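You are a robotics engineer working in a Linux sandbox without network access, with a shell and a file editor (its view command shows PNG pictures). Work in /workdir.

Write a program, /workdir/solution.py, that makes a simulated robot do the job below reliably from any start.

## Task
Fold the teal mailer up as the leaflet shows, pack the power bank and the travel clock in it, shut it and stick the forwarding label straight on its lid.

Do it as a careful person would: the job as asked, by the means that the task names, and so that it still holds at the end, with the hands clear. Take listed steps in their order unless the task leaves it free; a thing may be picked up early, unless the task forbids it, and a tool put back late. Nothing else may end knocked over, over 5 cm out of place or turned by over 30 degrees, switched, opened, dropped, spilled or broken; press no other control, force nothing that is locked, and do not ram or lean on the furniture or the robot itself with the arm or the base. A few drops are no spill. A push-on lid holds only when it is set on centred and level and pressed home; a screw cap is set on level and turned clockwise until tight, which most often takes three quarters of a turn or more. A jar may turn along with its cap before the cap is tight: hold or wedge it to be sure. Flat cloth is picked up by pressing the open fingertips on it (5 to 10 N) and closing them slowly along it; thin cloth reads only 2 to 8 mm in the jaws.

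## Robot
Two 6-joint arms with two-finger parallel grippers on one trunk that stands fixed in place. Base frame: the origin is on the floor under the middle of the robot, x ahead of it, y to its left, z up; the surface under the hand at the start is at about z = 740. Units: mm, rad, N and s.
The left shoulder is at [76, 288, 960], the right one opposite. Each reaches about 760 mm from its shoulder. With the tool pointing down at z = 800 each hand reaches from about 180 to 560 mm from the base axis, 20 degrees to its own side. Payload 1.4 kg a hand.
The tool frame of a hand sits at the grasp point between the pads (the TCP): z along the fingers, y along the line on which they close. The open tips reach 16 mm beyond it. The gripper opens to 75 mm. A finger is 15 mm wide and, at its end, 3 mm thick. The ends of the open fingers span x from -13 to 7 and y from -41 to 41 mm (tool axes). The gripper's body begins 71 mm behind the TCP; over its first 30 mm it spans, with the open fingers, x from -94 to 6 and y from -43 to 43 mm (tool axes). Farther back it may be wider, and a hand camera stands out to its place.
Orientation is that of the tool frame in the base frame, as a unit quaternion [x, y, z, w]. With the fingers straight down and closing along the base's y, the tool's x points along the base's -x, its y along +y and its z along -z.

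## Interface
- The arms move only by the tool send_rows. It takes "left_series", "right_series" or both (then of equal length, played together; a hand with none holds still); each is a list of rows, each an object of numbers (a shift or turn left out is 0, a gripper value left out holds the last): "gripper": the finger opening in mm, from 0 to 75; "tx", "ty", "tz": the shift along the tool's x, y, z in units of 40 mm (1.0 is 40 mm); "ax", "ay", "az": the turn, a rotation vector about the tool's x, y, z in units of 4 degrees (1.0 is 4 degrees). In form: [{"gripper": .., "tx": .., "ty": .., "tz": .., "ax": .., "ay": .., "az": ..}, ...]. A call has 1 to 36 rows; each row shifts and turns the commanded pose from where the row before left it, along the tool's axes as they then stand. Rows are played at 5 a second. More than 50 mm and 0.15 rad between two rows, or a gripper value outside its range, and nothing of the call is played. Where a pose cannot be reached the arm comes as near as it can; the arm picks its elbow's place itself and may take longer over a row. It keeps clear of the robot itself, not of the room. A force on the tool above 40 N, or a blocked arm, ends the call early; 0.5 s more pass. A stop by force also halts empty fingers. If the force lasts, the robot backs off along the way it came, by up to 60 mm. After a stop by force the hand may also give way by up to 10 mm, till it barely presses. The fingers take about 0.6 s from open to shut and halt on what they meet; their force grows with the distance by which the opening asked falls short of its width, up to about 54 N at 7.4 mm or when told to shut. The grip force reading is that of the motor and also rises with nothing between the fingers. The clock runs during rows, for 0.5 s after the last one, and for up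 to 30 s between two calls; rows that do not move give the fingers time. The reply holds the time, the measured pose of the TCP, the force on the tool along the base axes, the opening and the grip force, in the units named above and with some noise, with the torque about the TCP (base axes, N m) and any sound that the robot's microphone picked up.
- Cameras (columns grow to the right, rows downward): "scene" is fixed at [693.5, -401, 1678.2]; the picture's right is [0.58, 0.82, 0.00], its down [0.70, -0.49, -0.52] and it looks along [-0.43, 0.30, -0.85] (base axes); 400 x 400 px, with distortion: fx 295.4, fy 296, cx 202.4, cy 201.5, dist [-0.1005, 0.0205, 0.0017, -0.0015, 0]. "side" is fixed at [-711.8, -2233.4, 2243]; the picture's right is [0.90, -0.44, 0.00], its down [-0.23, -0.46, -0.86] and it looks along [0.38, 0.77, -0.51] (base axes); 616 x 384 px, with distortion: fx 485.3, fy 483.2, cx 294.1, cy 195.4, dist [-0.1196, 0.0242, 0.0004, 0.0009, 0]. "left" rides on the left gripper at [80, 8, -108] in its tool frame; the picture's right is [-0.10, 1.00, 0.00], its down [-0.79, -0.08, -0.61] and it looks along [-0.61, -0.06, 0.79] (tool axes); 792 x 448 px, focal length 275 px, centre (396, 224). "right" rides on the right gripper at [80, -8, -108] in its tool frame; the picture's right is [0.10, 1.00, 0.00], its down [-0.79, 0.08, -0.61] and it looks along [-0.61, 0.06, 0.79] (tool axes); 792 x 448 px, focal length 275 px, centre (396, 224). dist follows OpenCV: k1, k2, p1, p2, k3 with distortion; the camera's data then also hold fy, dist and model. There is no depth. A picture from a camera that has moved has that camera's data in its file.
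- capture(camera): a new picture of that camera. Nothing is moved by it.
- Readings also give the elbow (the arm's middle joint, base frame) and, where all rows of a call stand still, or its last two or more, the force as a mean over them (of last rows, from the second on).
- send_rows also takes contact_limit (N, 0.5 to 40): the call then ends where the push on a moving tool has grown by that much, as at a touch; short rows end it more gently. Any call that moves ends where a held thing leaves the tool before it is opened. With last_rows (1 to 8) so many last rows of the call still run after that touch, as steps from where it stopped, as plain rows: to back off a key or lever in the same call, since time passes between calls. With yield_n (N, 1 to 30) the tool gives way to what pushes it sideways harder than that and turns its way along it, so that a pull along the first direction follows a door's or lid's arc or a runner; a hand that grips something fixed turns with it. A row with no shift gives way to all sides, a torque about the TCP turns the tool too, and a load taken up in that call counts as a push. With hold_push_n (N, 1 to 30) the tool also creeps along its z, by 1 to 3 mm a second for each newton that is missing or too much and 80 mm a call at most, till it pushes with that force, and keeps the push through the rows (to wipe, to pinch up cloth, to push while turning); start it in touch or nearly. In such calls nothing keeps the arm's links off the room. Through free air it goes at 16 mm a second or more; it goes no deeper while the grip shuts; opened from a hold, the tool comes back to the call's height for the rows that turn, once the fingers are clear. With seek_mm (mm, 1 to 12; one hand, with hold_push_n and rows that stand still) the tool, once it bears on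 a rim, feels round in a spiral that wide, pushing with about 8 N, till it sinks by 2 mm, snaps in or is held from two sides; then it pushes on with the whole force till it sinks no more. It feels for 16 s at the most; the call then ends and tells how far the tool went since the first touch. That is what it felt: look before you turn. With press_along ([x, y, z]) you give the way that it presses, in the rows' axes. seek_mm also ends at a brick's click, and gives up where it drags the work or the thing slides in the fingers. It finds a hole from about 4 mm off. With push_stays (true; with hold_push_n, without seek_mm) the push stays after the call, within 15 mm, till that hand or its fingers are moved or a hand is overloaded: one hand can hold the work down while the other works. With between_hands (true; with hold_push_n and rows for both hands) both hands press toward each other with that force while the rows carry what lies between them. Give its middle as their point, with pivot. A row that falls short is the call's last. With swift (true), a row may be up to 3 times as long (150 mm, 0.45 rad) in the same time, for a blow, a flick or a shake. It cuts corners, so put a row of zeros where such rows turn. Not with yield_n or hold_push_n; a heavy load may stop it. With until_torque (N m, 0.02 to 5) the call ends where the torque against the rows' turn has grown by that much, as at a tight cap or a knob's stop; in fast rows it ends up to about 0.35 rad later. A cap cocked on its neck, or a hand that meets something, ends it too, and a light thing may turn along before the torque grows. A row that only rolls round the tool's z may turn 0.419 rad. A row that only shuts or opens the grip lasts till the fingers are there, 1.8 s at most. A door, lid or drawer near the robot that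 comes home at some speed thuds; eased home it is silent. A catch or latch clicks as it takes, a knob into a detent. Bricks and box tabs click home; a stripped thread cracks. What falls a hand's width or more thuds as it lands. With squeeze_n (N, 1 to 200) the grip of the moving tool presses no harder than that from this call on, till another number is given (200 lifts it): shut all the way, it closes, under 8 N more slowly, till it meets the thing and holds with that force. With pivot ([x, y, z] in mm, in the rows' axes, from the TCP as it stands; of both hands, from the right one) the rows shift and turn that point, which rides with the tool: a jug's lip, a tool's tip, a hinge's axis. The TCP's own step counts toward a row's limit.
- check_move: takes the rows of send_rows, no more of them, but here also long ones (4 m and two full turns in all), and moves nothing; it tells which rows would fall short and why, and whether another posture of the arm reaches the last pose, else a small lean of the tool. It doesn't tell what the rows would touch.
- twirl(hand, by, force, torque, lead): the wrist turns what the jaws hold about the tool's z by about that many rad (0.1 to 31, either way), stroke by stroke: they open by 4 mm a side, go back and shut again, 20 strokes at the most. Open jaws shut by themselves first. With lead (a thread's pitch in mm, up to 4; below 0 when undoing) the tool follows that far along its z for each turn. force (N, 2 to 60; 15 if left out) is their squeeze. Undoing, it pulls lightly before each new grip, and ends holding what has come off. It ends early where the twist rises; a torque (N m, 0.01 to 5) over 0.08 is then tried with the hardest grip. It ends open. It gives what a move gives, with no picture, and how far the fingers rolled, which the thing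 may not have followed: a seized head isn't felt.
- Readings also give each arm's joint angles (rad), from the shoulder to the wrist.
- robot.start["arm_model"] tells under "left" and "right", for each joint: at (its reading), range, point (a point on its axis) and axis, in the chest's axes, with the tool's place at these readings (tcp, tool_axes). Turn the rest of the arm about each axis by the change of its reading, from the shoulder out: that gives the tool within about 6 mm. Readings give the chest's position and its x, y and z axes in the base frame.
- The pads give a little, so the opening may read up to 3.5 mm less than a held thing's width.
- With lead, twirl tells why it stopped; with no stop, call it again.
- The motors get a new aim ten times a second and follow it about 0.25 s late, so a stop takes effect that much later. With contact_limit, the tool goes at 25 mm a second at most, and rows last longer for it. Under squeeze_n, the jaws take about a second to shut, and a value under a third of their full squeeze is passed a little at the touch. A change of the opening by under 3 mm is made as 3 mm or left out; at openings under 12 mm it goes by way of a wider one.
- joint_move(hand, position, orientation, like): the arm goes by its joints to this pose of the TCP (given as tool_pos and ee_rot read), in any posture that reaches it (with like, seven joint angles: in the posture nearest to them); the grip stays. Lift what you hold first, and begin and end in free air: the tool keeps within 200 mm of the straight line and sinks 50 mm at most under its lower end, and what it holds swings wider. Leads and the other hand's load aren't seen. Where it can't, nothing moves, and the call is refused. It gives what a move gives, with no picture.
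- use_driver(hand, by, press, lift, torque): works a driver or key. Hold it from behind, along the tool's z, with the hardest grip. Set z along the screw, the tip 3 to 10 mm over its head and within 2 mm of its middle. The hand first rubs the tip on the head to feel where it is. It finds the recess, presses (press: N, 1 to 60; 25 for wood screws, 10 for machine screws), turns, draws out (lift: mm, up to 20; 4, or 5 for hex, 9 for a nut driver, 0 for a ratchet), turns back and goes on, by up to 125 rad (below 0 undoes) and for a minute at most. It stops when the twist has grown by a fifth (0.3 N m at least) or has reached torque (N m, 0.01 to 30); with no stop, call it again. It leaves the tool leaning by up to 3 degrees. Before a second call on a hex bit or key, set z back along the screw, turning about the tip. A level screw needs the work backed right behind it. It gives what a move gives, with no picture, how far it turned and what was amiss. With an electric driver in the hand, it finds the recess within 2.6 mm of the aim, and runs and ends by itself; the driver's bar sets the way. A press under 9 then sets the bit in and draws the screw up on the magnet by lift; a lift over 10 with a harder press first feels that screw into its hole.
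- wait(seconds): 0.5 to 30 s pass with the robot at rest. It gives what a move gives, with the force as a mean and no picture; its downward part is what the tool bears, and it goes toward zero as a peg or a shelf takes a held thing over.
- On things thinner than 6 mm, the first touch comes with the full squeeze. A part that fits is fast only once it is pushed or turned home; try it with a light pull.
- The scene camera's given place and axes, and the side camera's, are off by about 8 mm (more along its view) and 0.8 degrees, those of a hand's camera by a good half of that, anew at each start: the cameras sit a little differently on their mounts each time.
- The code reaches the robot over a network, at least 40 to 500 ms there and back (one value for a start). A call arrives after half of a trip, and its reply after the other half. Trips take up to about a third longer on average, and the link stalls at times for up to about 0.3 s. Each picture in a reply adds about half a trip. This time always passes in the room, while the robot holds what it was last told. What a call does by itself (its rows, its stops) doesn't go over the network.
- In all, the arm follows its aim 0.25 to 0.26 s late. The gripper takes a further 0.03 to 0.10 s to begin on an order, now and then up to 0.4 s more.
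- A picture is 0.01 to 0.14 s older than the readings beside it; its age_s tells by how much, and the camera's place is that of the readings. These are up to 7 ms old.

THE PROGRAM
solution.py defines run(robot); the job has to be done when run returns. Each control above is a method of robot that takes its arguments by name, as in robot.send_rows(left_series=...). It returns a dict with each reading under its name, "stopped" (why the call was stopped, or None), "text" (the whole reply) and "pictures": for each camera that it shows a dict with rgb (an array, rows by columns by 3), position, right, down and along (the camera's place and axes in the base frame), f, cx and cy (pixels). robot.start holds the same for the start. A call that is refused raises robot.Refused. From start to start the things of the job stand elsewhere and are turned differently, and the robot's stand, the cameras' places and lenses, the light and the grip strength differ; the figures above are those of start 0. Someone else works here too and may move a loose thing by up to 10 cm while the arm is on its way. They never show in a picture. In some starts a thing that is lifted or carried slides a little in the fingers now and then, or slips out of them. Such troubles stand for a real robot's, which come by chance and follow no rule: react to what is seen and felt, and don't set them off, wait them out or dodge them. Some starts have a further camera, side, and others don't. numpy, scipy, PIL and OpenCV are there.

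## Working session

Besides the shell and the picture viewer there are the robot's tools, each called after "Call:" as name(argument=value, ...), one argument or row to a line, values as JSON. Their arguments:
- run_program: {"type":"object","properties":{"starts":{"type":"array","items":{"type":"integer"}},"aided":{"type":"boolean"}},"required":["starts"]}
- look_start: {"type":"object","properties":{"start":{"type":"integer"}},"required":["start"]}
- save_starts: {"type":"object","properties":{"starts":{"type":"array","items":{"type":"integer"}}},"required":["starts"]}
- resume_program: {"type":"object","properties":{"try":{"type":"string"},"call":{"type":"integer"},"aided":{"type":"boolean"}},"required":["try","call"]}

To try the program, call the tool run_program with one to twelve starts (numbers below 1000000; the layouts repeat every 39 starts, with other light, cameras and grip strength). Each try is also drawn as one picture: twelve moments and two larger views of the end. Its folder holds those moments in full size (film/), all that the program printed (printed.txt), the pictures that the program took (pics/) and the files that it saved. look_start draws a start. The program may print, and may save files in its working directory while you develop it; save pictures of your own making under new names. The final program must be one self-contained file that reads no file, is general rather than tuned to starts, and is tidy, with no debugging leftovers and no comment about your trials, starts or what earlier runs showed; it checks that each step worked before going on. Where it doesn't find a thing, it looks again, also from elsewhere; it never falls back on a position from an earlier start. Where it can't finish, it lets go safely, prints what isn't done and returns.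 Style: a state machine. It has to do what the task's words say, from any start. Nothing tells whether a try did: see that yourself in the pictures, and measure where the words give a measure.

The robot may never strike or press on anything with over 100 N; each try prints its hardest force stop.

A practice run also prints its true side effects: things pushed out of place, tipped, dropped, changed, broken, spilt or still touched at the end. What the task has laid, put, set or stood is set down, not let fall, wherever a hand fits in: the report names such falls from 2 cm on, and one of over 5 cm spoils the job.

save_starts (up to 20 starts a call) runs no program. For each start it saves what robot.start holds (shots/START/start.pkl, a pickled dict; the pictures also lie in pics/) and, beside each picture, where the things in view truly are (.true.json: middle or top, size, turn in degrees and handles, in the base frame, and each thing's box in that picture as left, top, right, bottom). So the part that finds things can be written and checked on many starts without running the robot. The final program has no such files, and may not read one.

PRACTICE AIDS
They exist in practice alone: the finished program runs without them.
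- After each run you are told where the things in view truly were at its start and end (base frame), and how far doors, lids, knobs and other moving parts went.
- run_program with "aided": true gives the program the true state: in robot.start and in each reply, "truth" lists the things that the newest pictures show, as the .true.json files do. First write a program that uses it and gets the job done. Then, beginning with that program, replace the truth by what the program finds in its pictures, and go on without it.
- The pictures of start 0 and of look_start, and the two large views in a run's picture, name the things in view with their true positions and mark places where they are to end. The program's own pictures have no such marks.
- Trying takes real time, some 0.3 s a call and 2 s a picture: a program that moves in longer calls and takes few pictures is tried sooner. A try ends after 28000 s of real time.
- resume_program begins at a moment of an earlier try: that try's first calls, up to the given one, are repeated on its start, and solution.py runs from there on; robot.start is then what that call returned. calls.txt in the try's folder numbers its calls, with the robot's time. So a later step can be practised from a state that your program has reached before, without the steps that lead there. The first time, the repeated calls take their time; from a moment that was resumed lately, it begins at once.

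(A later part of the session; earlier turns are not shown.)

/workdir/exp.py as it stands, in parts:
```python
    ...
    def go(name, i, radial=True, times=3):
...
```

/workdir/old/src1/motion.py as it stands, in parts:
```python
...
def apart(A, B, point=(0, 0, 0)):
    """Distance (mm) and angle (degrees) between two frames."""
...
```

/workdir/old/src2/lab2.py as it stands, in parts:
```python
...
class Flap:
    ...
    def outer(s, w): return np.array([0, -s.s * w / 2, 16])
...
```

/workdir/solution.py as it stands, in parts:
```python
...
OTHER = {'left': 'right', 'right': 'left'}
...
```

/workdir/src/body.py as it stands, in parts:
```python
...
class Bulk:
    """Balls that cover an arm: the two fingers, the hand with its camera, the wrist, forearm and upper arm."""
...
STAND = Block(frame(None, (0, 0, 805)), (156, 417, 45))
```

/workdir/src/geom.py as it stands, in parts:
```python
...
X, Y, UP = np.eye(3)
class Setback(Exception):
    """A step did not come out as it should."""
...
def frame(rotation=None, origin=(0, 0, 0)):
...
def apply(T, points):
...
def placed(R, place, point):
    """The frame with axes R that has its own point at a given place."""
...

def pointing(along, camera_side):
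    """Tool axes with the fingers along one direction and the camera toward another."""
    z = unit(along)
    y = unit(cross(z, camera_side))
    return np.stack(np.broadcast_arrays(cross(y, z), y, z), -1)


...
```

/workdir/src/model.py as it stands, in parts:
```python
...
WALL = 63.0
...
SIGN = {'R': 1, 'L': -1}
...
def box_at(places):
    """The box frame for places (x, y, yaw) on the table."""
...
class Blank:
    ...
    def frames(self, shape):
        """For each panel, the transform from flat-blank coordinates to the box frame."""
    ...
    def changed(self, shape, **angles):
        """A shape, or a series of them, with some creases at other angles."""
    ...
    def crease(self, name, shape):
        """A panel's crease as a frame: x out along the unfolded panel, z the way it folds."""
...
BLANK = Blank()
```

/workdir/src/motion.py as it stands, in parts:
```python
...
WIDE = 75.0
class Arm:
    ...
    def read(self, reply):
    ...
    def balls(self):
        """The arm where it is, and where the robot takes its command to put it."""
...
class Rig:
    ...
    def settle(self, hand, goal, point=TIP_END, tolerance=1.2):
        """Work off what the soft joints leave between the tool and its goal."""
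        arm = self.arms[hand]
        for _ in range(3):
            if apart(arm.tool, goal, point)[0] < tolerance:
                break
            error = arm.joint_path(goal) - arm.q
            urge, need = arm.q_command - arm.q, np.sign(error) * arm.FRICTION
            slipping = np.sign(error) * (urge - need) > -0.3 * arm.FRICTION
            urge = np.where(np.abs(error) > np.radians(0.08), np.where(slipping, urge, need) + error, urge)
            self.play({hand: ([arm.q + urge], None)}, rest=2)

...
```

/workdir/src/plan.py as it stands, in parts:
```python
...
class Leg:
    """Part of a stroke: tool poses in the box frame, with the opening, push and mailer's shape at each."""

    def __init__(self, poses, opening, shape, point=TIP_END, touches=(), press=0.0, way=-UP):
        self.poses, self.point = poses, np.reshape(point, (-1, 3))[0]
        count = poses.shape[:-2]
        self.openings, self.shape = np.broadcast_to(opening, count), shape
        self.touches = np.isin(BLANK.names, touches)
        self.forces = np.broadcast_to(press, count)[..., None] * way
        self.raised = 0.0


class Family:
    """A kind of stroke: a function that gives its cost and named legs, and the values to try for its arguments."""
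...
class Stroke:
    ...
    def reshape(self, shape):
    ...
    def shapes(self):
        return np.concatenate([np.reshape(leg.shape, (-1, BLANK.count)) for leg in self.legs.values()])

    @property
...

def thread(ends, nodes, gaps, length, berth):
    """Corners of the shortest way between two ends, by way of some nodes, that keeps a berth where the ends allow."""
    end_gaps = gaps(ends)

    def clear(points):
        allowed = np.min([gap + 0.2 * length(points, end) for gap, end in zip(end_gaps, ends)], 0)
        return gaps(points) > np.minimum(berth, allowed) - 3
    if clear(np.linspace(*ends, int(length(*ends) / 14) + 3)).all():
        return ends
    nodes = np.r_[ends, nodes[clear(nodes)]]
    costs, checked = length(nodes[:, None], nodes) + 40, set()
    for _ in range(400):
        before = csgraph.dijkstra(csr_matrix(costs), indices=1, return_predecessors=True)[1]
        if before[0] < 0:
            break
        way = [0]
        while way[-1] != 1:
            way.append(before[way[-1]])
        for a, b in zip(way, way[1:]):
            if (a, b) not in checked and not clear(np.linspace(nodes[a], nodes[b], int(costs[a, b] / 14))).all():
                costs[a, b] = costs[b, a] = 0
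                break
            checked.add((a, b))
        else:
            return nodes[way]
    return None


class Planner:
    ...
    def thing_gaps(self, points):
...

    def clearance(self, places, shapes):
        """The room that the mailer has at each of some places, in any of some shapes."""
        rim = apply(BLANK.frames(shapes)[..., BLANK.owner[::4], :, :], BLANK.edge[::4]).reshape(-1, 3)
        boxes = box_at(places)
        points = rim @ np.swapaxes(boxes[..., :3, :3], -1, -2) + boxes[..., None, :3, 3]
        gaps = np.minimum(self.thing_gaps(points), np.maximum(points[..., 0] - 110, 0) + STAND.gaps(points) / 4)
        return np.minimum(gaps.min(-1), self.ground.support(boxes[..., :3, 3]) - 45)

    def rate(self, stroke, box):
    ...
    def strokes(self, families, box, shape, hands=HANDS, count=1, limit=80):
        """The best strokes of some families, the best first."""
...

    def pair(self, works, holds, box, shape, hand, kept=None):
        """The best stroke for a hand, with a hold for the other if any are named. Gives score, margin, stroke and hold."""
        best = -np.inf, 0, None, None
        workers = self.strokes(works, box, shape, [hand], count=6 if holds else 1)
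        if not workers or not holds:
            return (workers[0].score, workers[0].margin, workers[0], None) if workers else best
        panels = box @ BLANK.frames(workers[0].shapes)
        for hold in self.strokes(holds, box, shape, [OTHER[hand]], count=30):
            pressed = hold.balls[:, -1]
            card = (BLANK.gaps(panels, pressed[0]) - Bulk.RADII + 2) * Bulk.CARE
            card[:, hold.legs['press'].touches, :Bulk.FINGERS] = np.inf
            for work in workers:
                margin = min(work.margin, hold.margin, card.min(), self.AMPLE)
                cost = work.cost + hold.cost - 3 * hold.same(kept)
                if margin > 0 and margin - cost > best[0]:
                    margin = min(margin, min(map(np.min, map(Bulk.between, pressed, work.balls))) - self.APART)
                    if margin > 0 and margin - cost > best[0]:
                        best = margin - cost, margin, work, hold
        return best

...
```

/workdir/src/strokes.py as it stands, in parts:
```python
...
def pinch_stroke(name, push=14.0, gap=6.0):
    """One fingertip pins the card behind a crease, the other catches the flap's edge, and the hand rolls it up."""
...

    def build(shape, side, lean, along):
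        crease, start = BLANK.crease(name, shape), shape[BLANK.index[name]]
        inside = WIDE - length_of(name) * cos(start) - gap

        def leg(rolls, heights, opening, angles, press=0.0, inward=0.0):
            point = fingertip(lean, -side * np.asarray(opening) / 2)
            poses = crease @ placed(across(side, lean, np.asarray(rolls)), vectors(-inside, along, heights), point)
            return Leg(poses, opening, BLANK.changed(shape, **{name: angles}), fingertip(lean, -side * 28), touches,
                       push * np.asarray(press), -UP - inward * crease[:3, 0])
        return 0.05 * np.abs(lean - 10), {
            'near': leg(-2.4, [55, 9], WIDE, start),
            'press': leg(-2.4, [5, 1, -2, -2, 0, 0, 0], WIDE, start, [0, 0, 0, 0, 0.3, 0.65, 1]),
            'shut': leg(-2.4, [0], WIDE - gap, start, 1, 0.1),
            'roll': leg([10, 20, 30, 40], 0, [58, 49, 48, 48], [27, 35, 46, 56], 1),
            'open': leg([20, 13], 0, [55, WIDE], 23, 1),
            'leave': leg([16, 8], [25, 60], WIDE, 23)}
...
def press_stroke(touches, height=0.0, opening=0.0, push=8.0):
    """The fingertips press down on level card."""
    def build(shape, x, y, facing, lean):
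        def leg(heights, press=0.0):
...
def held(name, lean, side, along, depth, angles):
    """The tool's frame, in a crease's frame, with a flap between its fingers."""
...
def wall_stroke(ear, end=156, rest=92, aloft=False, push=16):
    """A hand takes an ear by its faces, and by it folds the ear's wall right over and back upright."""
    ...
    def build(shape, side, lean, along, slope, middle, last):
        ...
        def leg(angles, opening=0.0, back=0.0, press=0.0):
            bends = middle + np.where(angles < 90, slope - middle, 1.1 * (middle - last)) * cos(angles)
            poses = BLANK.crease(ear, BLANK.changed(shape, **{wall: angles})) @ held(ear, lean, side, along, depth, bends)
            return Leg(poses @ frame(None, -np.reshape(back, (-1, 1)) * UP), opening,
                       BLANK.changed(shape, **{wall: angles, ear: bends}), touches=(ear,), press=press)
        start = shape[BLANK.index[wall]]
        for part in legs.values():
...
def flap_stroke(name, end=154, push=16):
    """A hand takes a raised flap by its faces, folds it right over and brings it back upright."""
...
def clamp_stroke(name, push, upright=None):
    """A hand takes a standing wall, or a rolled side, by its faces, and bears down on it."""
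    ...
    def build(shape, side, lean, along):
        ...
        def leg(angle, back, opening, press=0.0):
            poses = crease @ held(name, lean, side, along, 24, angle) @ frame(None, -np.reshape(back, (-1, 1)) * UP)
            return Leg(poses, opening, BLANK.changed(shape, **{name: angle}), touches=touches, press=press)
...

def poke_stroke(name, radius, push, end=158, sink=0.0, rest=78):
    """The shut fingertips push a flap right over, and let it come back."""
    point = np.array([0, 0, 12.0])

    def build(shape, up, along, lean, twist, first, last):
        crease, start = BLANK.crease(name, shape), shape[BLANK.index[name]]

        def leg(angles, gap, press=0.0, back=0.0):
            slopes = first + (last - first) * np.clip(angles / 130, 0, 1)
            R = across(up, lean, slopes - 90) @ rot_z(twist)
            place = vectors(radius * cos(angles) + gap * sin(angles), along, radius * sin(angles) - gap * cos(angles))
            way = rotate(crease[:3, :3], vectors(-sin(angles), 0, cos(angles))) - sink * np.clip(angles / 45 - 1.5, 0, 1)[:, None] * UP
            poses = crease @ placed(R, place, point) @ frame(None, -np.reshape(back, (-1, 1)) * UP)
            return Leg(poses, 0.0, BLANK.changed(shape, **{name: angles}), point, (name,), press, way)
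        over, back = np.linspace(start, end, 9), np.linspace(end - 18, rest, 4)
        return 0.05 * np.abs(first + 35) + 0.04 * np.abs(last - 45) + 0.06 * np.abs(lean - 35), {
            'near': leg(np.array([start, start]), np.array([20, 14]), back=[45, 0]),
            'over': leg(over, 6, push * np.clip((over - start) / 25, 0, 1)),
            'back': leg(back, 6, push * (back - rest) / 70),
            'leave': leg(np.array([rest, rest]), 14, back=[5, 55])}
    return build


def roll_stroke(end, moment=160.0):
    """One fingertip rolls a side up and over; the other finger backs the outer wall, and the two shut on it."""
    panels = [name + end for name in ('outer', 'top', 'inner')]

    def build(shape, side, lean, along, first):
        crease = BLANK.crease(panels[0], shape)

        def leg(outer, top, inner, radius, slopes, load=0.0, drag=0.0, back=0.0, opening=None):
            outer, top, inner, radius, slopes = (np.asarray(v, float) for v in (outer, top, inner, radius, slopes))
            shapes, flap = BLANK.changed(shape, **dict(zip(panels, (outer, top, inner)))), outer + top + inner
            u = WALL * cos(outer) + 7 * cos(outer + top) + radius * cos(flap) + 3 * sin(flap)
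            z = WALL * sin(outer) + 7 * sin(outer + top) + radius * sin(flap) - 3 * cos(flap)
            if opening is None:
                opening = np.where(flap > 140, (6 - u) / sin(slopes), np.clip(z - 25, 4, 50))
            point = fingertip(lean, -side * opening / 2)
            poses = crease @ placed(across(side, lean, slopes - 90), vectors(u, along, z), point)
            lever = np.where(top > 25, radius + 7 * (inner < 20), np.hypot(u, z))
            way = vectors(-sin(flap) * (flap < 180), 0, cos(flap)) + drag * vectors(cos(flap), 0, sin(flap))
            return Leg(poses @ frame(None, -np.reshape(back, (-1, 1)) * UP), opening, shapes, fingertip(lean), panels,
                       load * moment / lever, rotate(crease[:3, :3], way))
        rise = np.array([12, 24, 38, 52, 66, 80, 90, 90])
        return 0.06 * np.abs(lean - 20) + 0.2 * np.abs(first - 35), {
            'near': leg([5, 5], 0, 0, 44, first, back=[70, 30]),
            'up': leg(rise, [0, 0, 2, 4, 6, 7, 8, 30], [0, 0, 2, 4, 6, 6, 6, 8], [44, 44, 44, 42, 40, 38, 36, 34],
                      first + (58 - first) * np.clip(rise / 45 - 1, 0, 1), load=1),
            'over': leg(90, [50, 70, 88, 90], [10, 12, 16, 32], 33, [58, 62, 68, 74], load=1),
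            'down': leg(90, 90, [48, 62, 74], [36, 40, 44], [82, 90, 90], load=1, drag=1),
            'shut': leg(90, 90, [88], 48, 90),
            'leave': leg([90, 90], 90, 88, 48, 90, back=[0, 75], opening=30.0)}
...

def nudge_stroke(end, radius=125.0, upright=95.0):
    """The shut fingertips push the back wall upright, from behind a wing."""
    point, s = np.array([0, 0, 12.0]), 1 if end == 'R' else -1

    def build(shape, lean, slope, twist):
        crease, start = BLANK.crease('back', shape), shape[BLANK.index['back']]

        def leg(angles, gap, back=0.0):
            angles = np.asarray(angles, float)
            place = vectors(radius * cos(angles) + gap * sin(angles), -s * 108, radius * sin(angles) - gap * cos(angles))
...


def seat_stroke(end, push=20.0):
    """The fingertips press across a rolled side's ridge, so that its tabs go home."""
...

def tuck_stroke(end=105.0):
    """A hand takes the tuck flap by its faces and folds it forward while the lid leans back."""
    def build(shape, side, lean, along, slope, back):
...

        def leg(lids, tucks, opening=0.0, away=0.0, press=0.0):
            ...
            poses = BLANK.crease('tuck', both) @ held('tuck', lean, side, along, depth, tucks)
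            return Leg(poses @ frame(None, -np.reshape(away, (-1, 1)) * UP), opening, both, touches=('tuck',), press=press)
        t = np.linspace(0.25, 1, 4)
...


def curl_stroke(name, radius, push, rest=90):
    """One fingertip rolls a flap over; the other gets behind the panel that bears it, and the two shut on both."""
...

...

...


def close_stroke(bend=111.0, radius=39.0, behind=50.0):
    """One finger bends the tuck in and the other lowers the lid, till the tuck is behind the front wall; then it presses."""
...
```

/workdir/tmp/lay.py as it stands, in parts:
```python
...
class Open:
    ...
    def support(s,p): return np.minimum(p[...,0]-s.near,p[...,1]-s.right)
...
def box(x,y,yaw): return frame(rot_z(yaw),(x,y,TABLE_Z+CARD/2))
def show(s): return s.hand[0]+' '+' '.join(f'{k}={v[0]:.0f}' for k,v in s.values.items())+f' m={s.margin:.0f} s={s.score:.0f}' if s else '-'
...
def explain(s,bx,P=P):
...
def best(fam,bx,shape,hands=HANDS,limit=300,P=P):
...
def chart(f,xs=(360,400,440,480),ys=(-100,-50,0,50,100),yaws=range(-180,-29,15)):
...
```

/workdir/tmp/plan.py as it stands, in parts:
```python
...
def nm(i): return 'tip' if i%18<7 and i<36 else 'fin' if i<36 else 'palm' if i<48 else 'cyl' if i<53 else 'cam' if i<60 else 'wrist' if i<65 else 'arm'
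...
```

```bash
cd /workdir; python3 - <<'E'
s=open('src/plan.py').read()
def rep(a,b):
    global s
    assert s.count(a)==1,a
    s=s.replace(a,b)
rep('''    def clearance(self, places, shapes):
        """The room that the mailer has at each of some places, in any of some shapes."""
        rim = apply(BLANK.frames(shapes)[..., BLANK.owner[::4], :, :], BLANK.edge[::4]).reshape(-1, 3)
        boxes = box_at(places)
        points = rim @ np.swapaxes(boxes[..., :3, :3], -1, -2) + boxes[..., None, :3, 3]
        gaps = np.minimum(self.thing_gaps(points), np.maximum(points[..., 0] - 110, 0) + STAND.gaps(points) / 4)
        return np.minimum(gaps.min(-1), self.ground.support(boxes[..., :3, 3]) - 45)
''','''    def clearance(self, places, shapes):
        """The room that the mailer has at each of some places, in any of some shapes."""
        points = rim_at(places, shapes)
        gaps = np.minimum(self.thing_gaps(points), np.maximum(points[..., 0] - 110, 0) + STAND.gaps(points) / 4)
        return np.minimum(gaps.min(-1), self.ground.support(places) - 45)
''')
rep('''def thread(''','''def rim_at(places, shapes):
    """Points along the mailer's edges in all of some shapes, for each of some places."""
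    rim = apply(BLANK.frames(shapes)[..., BLANK.owner[::4], :, :], BLANK.edge[::4]).reshape(-1, 3)
    boxes = box_at(places)
    return rim @ np.swapaxes(boxes[..., :3, :3], -1, -2) + boxes[..., None, :3, 3]


def thread(''')
rep('''    def pair(self,''','''    def best(self, families, hand):
        """The best stroke for a hand, where the mailer and the other hand are now."""
        found = self.strokes(families, self.belief.box(), self.belief.shape, [hand], count=24)
        for stroke in found:
            gap = min(map(np.min, map(Bulk.between, stroke.balls, self.arms[OTHER[hand]].balls)))
            stroke.margin = min(stroke.margin, gap - self.APART / 2)
        return max((stroke for stroke in found if stroke.margin > 0), key=lambda stroke: stroke.score, default=None)

    def pair(self,''')
open('src/plan.py','w').write(s)
s=open('src/motion.py').read()
rep('''            if apart(arm.tool, goal, point)[0] < tolerance:
                break
''','''            distance = apart(arm.tool, goal, point)[0]
            if distance < tolerance:
                break
            if distance > 16:
                raise Setback(f'something is in the way of the {hand} hand')
''')
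open('src/motion.py','w').write(s)
E
cat > src/repertoire.py <<'E'


# ---------------------------------------------------------------- the folds: strokes, holds and stations

class Fold:
    """Strokes that do one piece of work, holds for the other hand, and stations (hand, x, y, yaw) that suit them."""

    def __init__(self, works, holds, *stations):
        self.works, self.holds, self.stations = works, holds, stations


def station(end, x, y, yaw):
    """A station for the right hand at the R end, or its mirror image for the left hand at the L end."""
    return ('right', x, y, yaw) if end == 'R' else ('left', x, -y, -180 - yaw)


BOTH, ROUND = (1, -1), range(0, 360, 30)
FLAT = ['floor'] + [name + end for name in ('outer', 'top', 'inner') for end in SIGN]
FIRST_EAR, BACK_EAR, FLAT_PLACE = 'front_earL', 'back_earR', (400, -40, -119)
UPRIGHT = 88.5

FLOOR_DRAG = [Family(press_stroke(FLAT + ['front', 'back'], opening=WIDE, push=5.0), x=(-45, 0, 45), y=[5], facing=ROUND, lean=(0, 15))]
FLAP_HOLD = [Family(press_stroke(FLAT, opening=50.0, push=10.0), x=(80, 120), y=[0], facing=ROUND, lean=(10, 25))]
FRONT_CLAMP = [Family(clamp_stroke('front', 7.0, UPRIGHT), side=BOTH, lean=(-15, 0, 15, 30), along=(-40, -22, 22, 40))]
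SIDE_CLAMP = {end: [Family(clamp_stroke('outer' + end, 9.0), side=BOTH, lean=(15, 30, 45, 55), along=(-20, 0, 20))] for end in SIGN}
TRAY_CLAMP = FRONT_CLAMP + SIDE_CLAMP['R'] + SIDE_CLAMP['L']
LID_DRAG = [Family(press_stroke(BLANK.names, WALL, WIDE, 5.0), x=[0], y=[0], facing=ROUND, lean=(0, 15, 30))]

RAISE_EAR = Fold([Family(pinch_stroke(FIRST_EAR), side=BOTH, lean=(0, 10, 20), along=[78])], [], ('left', *FLAT_PLACE))
RAISE_FRONT = Fold([Family(wall_stroke(FIRST_EAR, 92, 52), side=[1], lean=[40], along=[98], slope=[45], middle=[0], last=[0])],
                   FLAP_HOLD, ('left', *FLAT_PLACE))
FOLD_FRONT = Fold([Family(flap_stroke('front'), side=[1], lean=(20, 30, 40, 50), along=(-50, -25, 25, 50))], [], ('right', *FLAT_PLACE))
FOLD_BACK = Fold([Family(wall_stroke(BACK_EAR, aloft=True), side=[-1], lean=(-32, -26, -20), along=[100], slope=[50], middle=[0],
                         last=[-25])], FRONT_CLAMP, ('right', 420, 20, -125))
FOLD_EAR, ROLL, NUDGE, SEAT, CURL = {}, {}, {}, {}, {}
for END, S in SIGN.items():
    FOLD_EAR['front_ear' + END] = Fold(
        [Family(poke_stroke('front_ear' + END, 156), up=BOTH, along=[-90 * S], lean=(20, 32, 45, 58), twist=ROUND,
                first=(-35, -20, -5), last=(15, 30, 45))], FRONT_CLAMP, station(END, 420, 20, -106))
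    FOLD_EAR['back_ear' + END] = Fold(
        [Family(poke_stroke('back_ear' + END, 160, sink=0.5), up=[S], along=(76 * S, 82 * S), lean=(35, 45, 55), twist=ROUND,
                first=(-20, -5, 10), last=(15, 30))], FRONT_CLAMP, station(END, 420, 20, -120))
    ROLL[END] = Fold([Family(roll_stroke(END), side=BOTH, lean=(10, 20, 30), along=(-15, 0, 15))], FRONT_CLAMP, station(END, 420, 20, -92))
    NUDGE[END] = [Family(nudge_stroke(END), lean=(20, 35, 50, 60), slope=(50, 65, 80, 90), twist=ROUND)]
    SEAT[END] = [Family(seat_stroke(END), facing=(90, 270), tilt=(-15, 0, 15), along=(-10, 0, 10))]
    CURL[END] = Fold([Family(curl_stroke('wing' + END), side=BOTH, lean=(-50, -35, -20, 0, 20, 35, 50), along=[165 * S],
                             first=(-35, -20, 0), last=(0, 12))], SIDE_CLAMP['L' if END == 'R' else 'R'], station(END, 430, -20, -125))
BEND_TUCK = Fold([Family(tuck_stroke(), side=BOTH, lean=range(-45, 46, 15), along=(-25, 0, 25), slope=(3, 15, 30), back=(10, 20, 30, 40))],
                 TRAY_CLAMP, station('L', 430, -20, -125), station('R', 430, -20, -125))
SHUT = Fold([Family(close_stroke(), side=BOTH, lean=range(-30, 31, 15), along=(-25, 0, 25))], [], station('R', 420, -30, -130),
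            station('L', 420, -30, -130))
E
python3 - <<'E'
s=open('/workdir/src/strokes.py').read()
def rep(a,b):
    global s
    assert s.count(a)==1,a
    s=s.replace(a,b)
rep("def poke_stroke(name, radius, push, end=158, sink=0.0, rest=78):","def poke_stroke(name, end, sink=0.0, radius=40.0, push=2.2, rest=78):")
rep("def build(shape, side, lean, along, first):\n        crease = BLANK.crease(panels[0], shape)","def build(shape, side, lean, along):\n        crease, shape = BLANK.crease(panels[0], shape), BLANK.changed(shape, front=88.0, back=88.0)")
rep("def roll_stroke(end, moment=160.0):","def roll_stroke(end, first=35.0, moment=160.0):")
rep(" + 0.2 * np.abs(first - 35), {",", {")
rep("upright=95.0","upright=104.0")
rep("def tuck_stroke(end=105.0)","def tuck_stroke(end=110.0)")
rep("def curl_stroke(name, radius, push, rest=90):","def curl_stroke(name, radius=36.0, push=4.0, rest=90):")
rep("bend=111.0, radius=39.0","bend=112.0, radius=37.0")
open('/workdir/src/strokes.py','w').write(s)
E
echo "geom kin model body edges estimate sight motion plan strokes repertoire" > PARTS
cd tmp; cat > m3.py <<'E'
from lay import *
C=BLANK.changed
S={}
S['ear']=(RAISE_EAR,FLAT);S['half']=(RAISE_FRONT,C(FLAT,front_earL=23));S['front']=(FOLD_FRONT,C(FLAT,front_earL=18,front=45))
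sh=C(FLAT,front=92,front_earL=-26,front_earR=-28);S['back']=(FOLD_BACK,sh);sh=C(sh,back=85,front=88)
for e in FOLD_EAR: S[e]=(FOLD_EAR[e],sh);sh=C(sh,**{e:90});sh=C(sh,back=75) if 'back' in e else sh
for e in 'LR': S['roll'+e]=(ROLL[e],sh);sh=C(sh,**{'outer'+e:90,'top'+e:87,'inner'+e:93,'back':90})
TRAY=sh
S['tuck']=(BEND_TUCK,sh);sh=C(sh,tuck=58)
for e in 'LR': S['wing'+e]=(CURL[e],sh);sh=C(sh,**{'wing'+e:90})
S['shut']=(SHUT,sh);CLOSED=C(sh,lid=90,tuck=90)
if __name__=='__main__':
  for n,(f,sh) in S.items():
    if sys.argv[1:] and n not in sys.argv[1:]: continue
    for h,*p in f.stations:
        t=time.time();sc,m,w,hd=P.pair(f.works,f.holds,box(*p),sh,h);print(n,p,f'{m:.0f}',show(w),'|',show(hd),f'{time.time()-t:.1f}')
        if sys.argv[1:] or not w:
            w=w or best(f.works[0],box(*p),sh,[h]);print(show(w));explain(w,box(*p))
            if f.holds: hd=hd or best(f.holds[0],box(*p),sh,[OTHER[h]]);print(show(hd));explain(hd,box(*p))
E
python3 m3.py
```

```text
ear [400, -40, -119] 12 l side=1 lean=10 along=78 m=12 s=12 | - 0.1
half [400, -40, -119] 14 l side=1 lean=40 along=98 slope=45 middle=0 last=0 m=15 s=13 | r x=80 y=0 facing=150 lean=10 m=17 s=14 0.4
front [400, -40, -119] 9 r side=1 lean=30 along=-25 m=9 s=8 | - 0.3
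back [420, 20, -125] 0 - | - 0.6
r side=-1 lean=-26 along=100 slope=50 middle=0 last=-25 m=2 s=-0
  near: spare 35@1 q[ 2. 50. 95. 36. 43. 28.] urged 39 card 38@1 back_earR tip room 32@1 fin body 169
  in: spare 36@0 q[ 4. 55. 92. 31. 44. 31.] urged 40 card 17@0 wingR fin room 5@0 fin body 179
  shut: spare 36@0 q[ 5. 52. 91. 35. 44. 31.] urged 40 card 35@0 wingR palm room 41@0 palm body 185
  over: spare 13@9 q[ 42.  39. 159. -75.  93. -74.] urged 19 card 2@4 wingR fin room 6@5 cam body 13
  iron: spare 13@0 q[ 42.  39. 159. -75.  93. -74.] urged 18 card 11@0 wingR fin room 38@0 palm body 4
  back: spare 17@0 q[ 34.  32. 158. -67.  79. -64.] urged 20 card 2@2 wingR fin room 6@3 cam body 36
  leave: spare 16@1 q[ 10.  19. 159. -54.  50. -26.] urged 20 card 32@0 wingR palm room 12@0 cam body 81
l side=1 lean=15 along=40 m=16 s=14
  near: spare 16@0 q[ 46.  37.  81.  67. 104. 102.] urged 20 card 95@1 front palm room 93@1 tip body 119
  in: spare 19@0 q[ 44.  42.  90.  53. 104.  99.] urged 23 card 53@0 front palm room 53@0 tip body 107
  press: spare 19@0 q[ 44.  38.  96.  47. 105.  99.] urged 23 card 54@0 front palm room 54@0 tip body 89
front_earR [420, 20, -106] 11 r up=-1 along=-90 lean=45 twist=150 first=-5 last=15 m=11 s=7 | l side=-1 lean=30 along=-40 m=32 s=13 1.7
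back_earR [420, 20, -120] 6 r up=1 along=82 lean=45 twist=120 first=-5 last=30 m=6 s=4 | l side=-1 lean=30 along=-40 m=17 s=13 1.8
front_earL [420, -20, -74] 14 l up=1 along=90 lean=45 twist=210 first=-5 last=30 m=15 s=11 | r side=1 lean=30 along=40 m=36 s=13 2.4
back_earL [420, -20, -60] 14 l up=-1 along=-76 lean=35 twist=240 first=-5 last=30 m=14 s=12 | r side=1 lean=30 along=40 m=17 s=13 2.4
rollL [420, -20, -88] 2 l side=1 lean=20 along=15 m=4 s=4 | r side=-1 lean=-15 along=40 m=2 s=1 0.6
rollR [420, 20, -92] 3 r side=-1 lean=20 along=-15 m=4 s=4 | l side=1 lean=-15 along=-40 m=3 s=1 0.4
tuck [430, 20, -55] 5 l side=1 lean=30 along=25 slope=30 back=30 m=19 s=6 | r side=-1 lean=45 along=0 m=23 s=12 0.9
tuck [430, -20, -125] 4 r side=-1 lean=30 along=-25 slope=30 back=30 m=19 s=6 | l side=1 lean=45 along=0 m=23 s=12 1.0
wingL [430, 20, -55] 14 l side=1 lean=-20 along=-165 first=0 last=0 m=18 s=13 | r side=-1 lean=45 along=0 m=23 s=12 0.4
wingR [430, -20, -125] 5 r side=-1 lean=-20 along=165 first=-20 last=0 m=13 s=12 | l side=1 lean=45 along=20 m=5 s=4 0.5
shut [420, -30, -130] 25 r side=-1 lean=30 along=0 m=25 s=12 | - 0.0
shut [420, 30, -50] 25 l side=1 lean=30 along=0 m=25 s=12 | - 0.0
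```

```bash
cd /workdir; python3 - <<'E'
s=open('src/plan.py').read()
def rep(a,b):
    global s
    assert s.count(a)==1,a
    s=s.replace(a,b)
rep('''    """Part of a stroke: tool poses in the box frame, with the opening, push and mailer's shape at each."""
''','''    """Part of a stroke: tool poses in the box frame, with the opening, push and mailer's shape at each.

    The mailer may be raised off the table for it, and the hand may be alone, the other having let go.
    """
''')
rep("        self.raised = 0.0\n","        self.raised, self.alone = 0.0, False\n")
rep('''        return np.concatenate([np.reshape(leg.shape, (-1, BLANK.count)) for leg in self.legs.values()])
''','''        return np.concatenate([np.broadcast_to(leg.shape, (len(leg.poses), BLANK.count)) for leg in self.legs.values()])

    @property
    def shared(self):
        """The poses at which the other hand is still there."""
        return np.concatenate([[not leg.alone] * len(leg.poses) for leg in self.legs.values()])

    def gap_to(self, balls):
        return min(map(np.min, map(Bulk.between, balls, self.balls[:, self.shared])))
''')
rep('''            gap = min(map(np.min, map(Bulk.between, stroke.balls, self.arms[OTHER[hand]].balls)))
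            stroke.margin = min(stroke.margin, gap - self.APART / 2)
''','''            stroke.margin = min(stroke.margin, stroke.gap_to(self.arms[OTHER[hand]].balls) - self.APART / 2)
''')
rep("BLANK.frames(workers[0].shapes)","BLANK.frames(workers[0].shapes[workers[0].shared])")
rep("min(map(np.min, map(Bulk.between, pressed, work.balls))) - self.APART)","work.gap_to(pressed) - self.APART)")
open('src/plan.py','w').write(s)
s=open('src/strokes.py').read()
rep('''            return Leg(poses @ frame(None, -np.reshape(back, (-1, 1)) * UP), opening,
                       BLANK.changed(shape, **{wall: angles, ear: bends}), touches=(ear,), press=press)
''','''            part = Leg(backed(poses, back), opening, BLANK.changed(shape, **{wall: angles, ear: bends}),
                       touches=(ear, 'wing' + ear[-1]), press=press)
            part.alone = True
            return part
''')
s=s.replace("Leg(poses @ frame(None, -np.reshape(back, (-1, 1)) * UP),","Leg(backed(poses, back),").replace("Leg(poses @ frame(None, -np.reshape(away, (-1, 1)) * UP),","Leg(backed(poses, away),")
rep("poses = crease @ held(name, lean, side, along, 24, angle) @ frame(None, -np.reshape(back, (-1, 1)) * UP)","poses = backed(crease @ held(name, lean, side, along, 24, angle), back)")
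rep("poses = crease @ placed(R, place, point) @ frame(None, -np.reshape(back, (-1, 1)) * UP)","poses = backed(crease @ placed(R, place, point), back)")
open('src/strokes.py','w').write(s)
s=open('src/geom.py').read()
rep('''def pointing(''','''def backed(poses, distances):
    """Tool frames drawn back along their own fingers."""
    return poses @ frame(None, -np.reshape(distances, (-1, 1)) * UP)


def lifted(poses, heights):
    return frame(None, np.multiply.outer(heights, UP)) @ poses


def pointing(''')
open('src/geom.py','w').write(s)
E
cd tmp; cat > m4.py <<'E'
from m3 import *
f,sh=S['back']
fam=[Family(wall_stroke(BACK_EAR, aloft=True), side=[-1], lean=(-38,-32, -26, -20,-14), along=[96,100], slope=[50], middle=[0],last=[-25,-15])]
def m(b):
    r=P.pair(fam,f.holds,b,sh,'right'); return r[1]
chart(m,xs=(400,430,460),ys=(-20,20,60),yaws=range(-145,-104,10))
for p in ((420,20,-125),(440,20,-125),(440,20,-132)):
    r=P.pair(fam,f.holds,box(*p),sh,'right');print(r[1],show(r[2]),show(r[3]))
f,sh=S['rollR'];b=box(420,20,-92);r=P.pair(f.works,f.holds,b,sh,'right');w=r[2];explain(w,b)
for h in P.strokes(f.holds,b,sh,['left'],count=30):
    pressed=h.balls[:,-1];card=(BLANK.gaps(b@BLANK.frames(w.shapes),pressed[0])-Bulk.RADII+2)*Bulk.CARE;card[:,h.legs['press'].touches,:Bulk.FINGERS]=np.inf
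    i=np.unravel_index(card.argmin(),card.shape)
    print(show(h),card.min().round(),BLANK.names[i[1]],nm(i[2]),w.gap_to(pressed).round())
E
python3 m4.py
```

```text
         -145 -135 -125 -115 -105
400  -20    .    .    .    5    3
400   20    .    .    .    5    3
400   60    .    .    .    4    2
430  -20    .    .    5    5    .
430   20    .    .    5    5    .
430   60    .    .    2    5    .
460  -20    2    6    5    2    .
460   20    3    5    5    2    .
460   60    2    4    5    2    .
4.273691342130775 r side=-1 lean=-26 along=100 slope=50 middle=0 last=-25 m=4 s=2 l side=1 lean=15 along=-40 m=25 s=14
5.2067335837748985 r side=-1 lean=-26 along=100 slope=50 middle=0 last=-25 m=5 s=3 l side=1 lean=15 along=-40 m=23 s=14
3.495341554115754 r side=-1 lean=-26 along=100 slope=50 middle=0 last=-25 m=3 s=1 l side=1 lean=15 along=-40 m=25 s=14
  near: spare 26@0 q[-17.  32. 132.   3.  34.   3.] urged 30 card 91@1 innerR palm room 34@1 palm body 59
  up: spare 30@0 q[ -6.  39. 132. -19.  38.  20.] urged 33 card 34@7 wingR palm room 32@0 palm body 86
  over: spare 53@0 q[ 25.  23. 122.   2.  73.  38.] urged 57 card 12@3 wingR palm room 52@3 tip body 86
  down: spare 61@1 q[ 37.  37. 101.  27. 102.  37.] urged 66 card 5@2 tuck wrist room 38@2 tip body 83
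  shut: spare 65@0 q[ 36.  38. 103.  23. 102.  36.] urged 69 card 4@0 tuck wrist room 32@0 tip body 92
  leave: spare 54@1 q[ 38.  25. 105.  34. 102.  38.] urged 58 card 4@0 tuck wrist room 32@0 tip body 92
l side=-1 lean=15 along=-40 m=25 s=14 24.0 innerR fin -34.0
l side=-1 lean=15 along=-22 m=27 s=14 4.0 innerR fin -45.0
l side=-1 lean=15 along=22 m=32 s=14 -11.0 innerR fin -60.0
l side=-1 lean=15 along=40 m=37 s=14 -13.0 innerR fin -57.0
l side=-1 lean=0 along=-40 m=27 s=14 -0.0 innerR fin -64.0
l side=-1 lean=0 along=-22 m=29 s=14 -12.0 innerR fin -59.0
l side=-1 lean=0 along=22 m=24 s=14 -17.0 innerR fin -65.0
l side=-1 lean=0 along=40 m=21 s=14 -18.0 innerR fin -68.0
l side=-1 lean=30 along=-40 m=23 s=13 27.0 innerL fin 16.0
l side=-1 lean=30 along=-22 m=25 s=13 33.0 tuck wrist -3.0
l side=-1 lean=30 along=22 m=30 s=13 -1.0 innerR fin -39.0
l side=-1 lean=30 along=40 m=32 s=13 -12.0 innerR fin -53.0
l side=-1 lean=-15 along=-40 m=14 s=12 -16.0 innerR fin -62.0
l side=-1 lean=-15 along=-22 m=10 s=9 -18.0 innerR fin -69.0
l side=1 lean=-15 along=-40 m=3 s=1 4.0 innerL fin 17.0
```

```bash
cd /workdir; sed -i 's/lean=(-15, 0, 15, 30), along=(-40, -22, 22, 40)/lean=(0, 15, 30, 42), along=(-40, -22, 22, 40)/; s/lean=(-32, -26, -20), along=\[100\]/lean=(-32, -26, -20), along=[100]/; s/(.right., 420, 20, -125))/("right", 430, 10, -123))/' src/repertoire.py; sed -i "s/(\"right\", 430/('right', 430/" src/repertoire.py; cd tmp; cat > m4.py <<'E'
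from m3 import *
for n,yaws in (('rollR',range(-120,-69,10)),('back_earR',range(-150,-89,10)),('tuck',range(-150,-99,10)),('wingR',range(-150,-99,10))):
    f,sh=S[n];print(n)
    chart(lambda b:P.pair(f.works,f.holds,b,sh,'right')[1],xs=(390,430,470),ys=(-40,20,80),yaws=yaws)
E
time python3 m4.py
```

```text
rollR
         -120 -110 -100  -90  -80  -70
390  -40    .    .    .   14   14   14
390   20    .    .    .   14   13   13
390   80    .    .    .   12   12   12
430  -40    .    .   14   13   13   13
430   20    .    .   13   13   13   13
430   80    .    .   11   12   12   12
470  -40    .   11   13   13   13   13
470   20    .   11   12   12   12   13
470   80    .    7   11   11   11   12
back_earR
         -150 -140 -130 -120 -110 -100  -90
390  -40    .    .    .    .    .    2    2
390   20    .    1    6    6    3    .    2
390   80    .    0    0    5    6    3    2
430  -40    .    1    6    3    3    2    1
430   20    .    .    5    5    3    2    1
430   80    3    5    5    5    6    4    1
470  -40    .    .    6    3    4    1    5
470   20    5    5    5    6    4    1    1
470   80    3    3    3    6    6    4    4
tuck
         -150 -140 -130 -120 -110 -100
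390  -40   13   14    9    4    .    .
390   20   11   14   14   14    2    .
390   80    .   12   14   14    6    .
430  -40   14   14    9    6    3    .
430   20   10   14   14    5    3    .
430   80    3   12   13   12    7   14
470  -40   13   14    4    4    3    .
470   20    8   12   10    6   14   14
470   80    1   11   14   14   14   14
wingR
         -150 -140 -130 -120 -110 -100
390  -40    4    4    4    4    4    4
390   20    4    4    4    4    4    4
390   80    4    4    4    4    4    3
430  -40    4    5    5    5    5    4
430   20    5    5    4    4    4    3
430   80    4    4    4    4    4    4
470  -40    6    6    5    5    5    5
470   20    6    6    5    5    5    4
470   80    6    6    5    4    4    4
real	2m33.488s
user	2m33.053s
sys	0m0.600s
```

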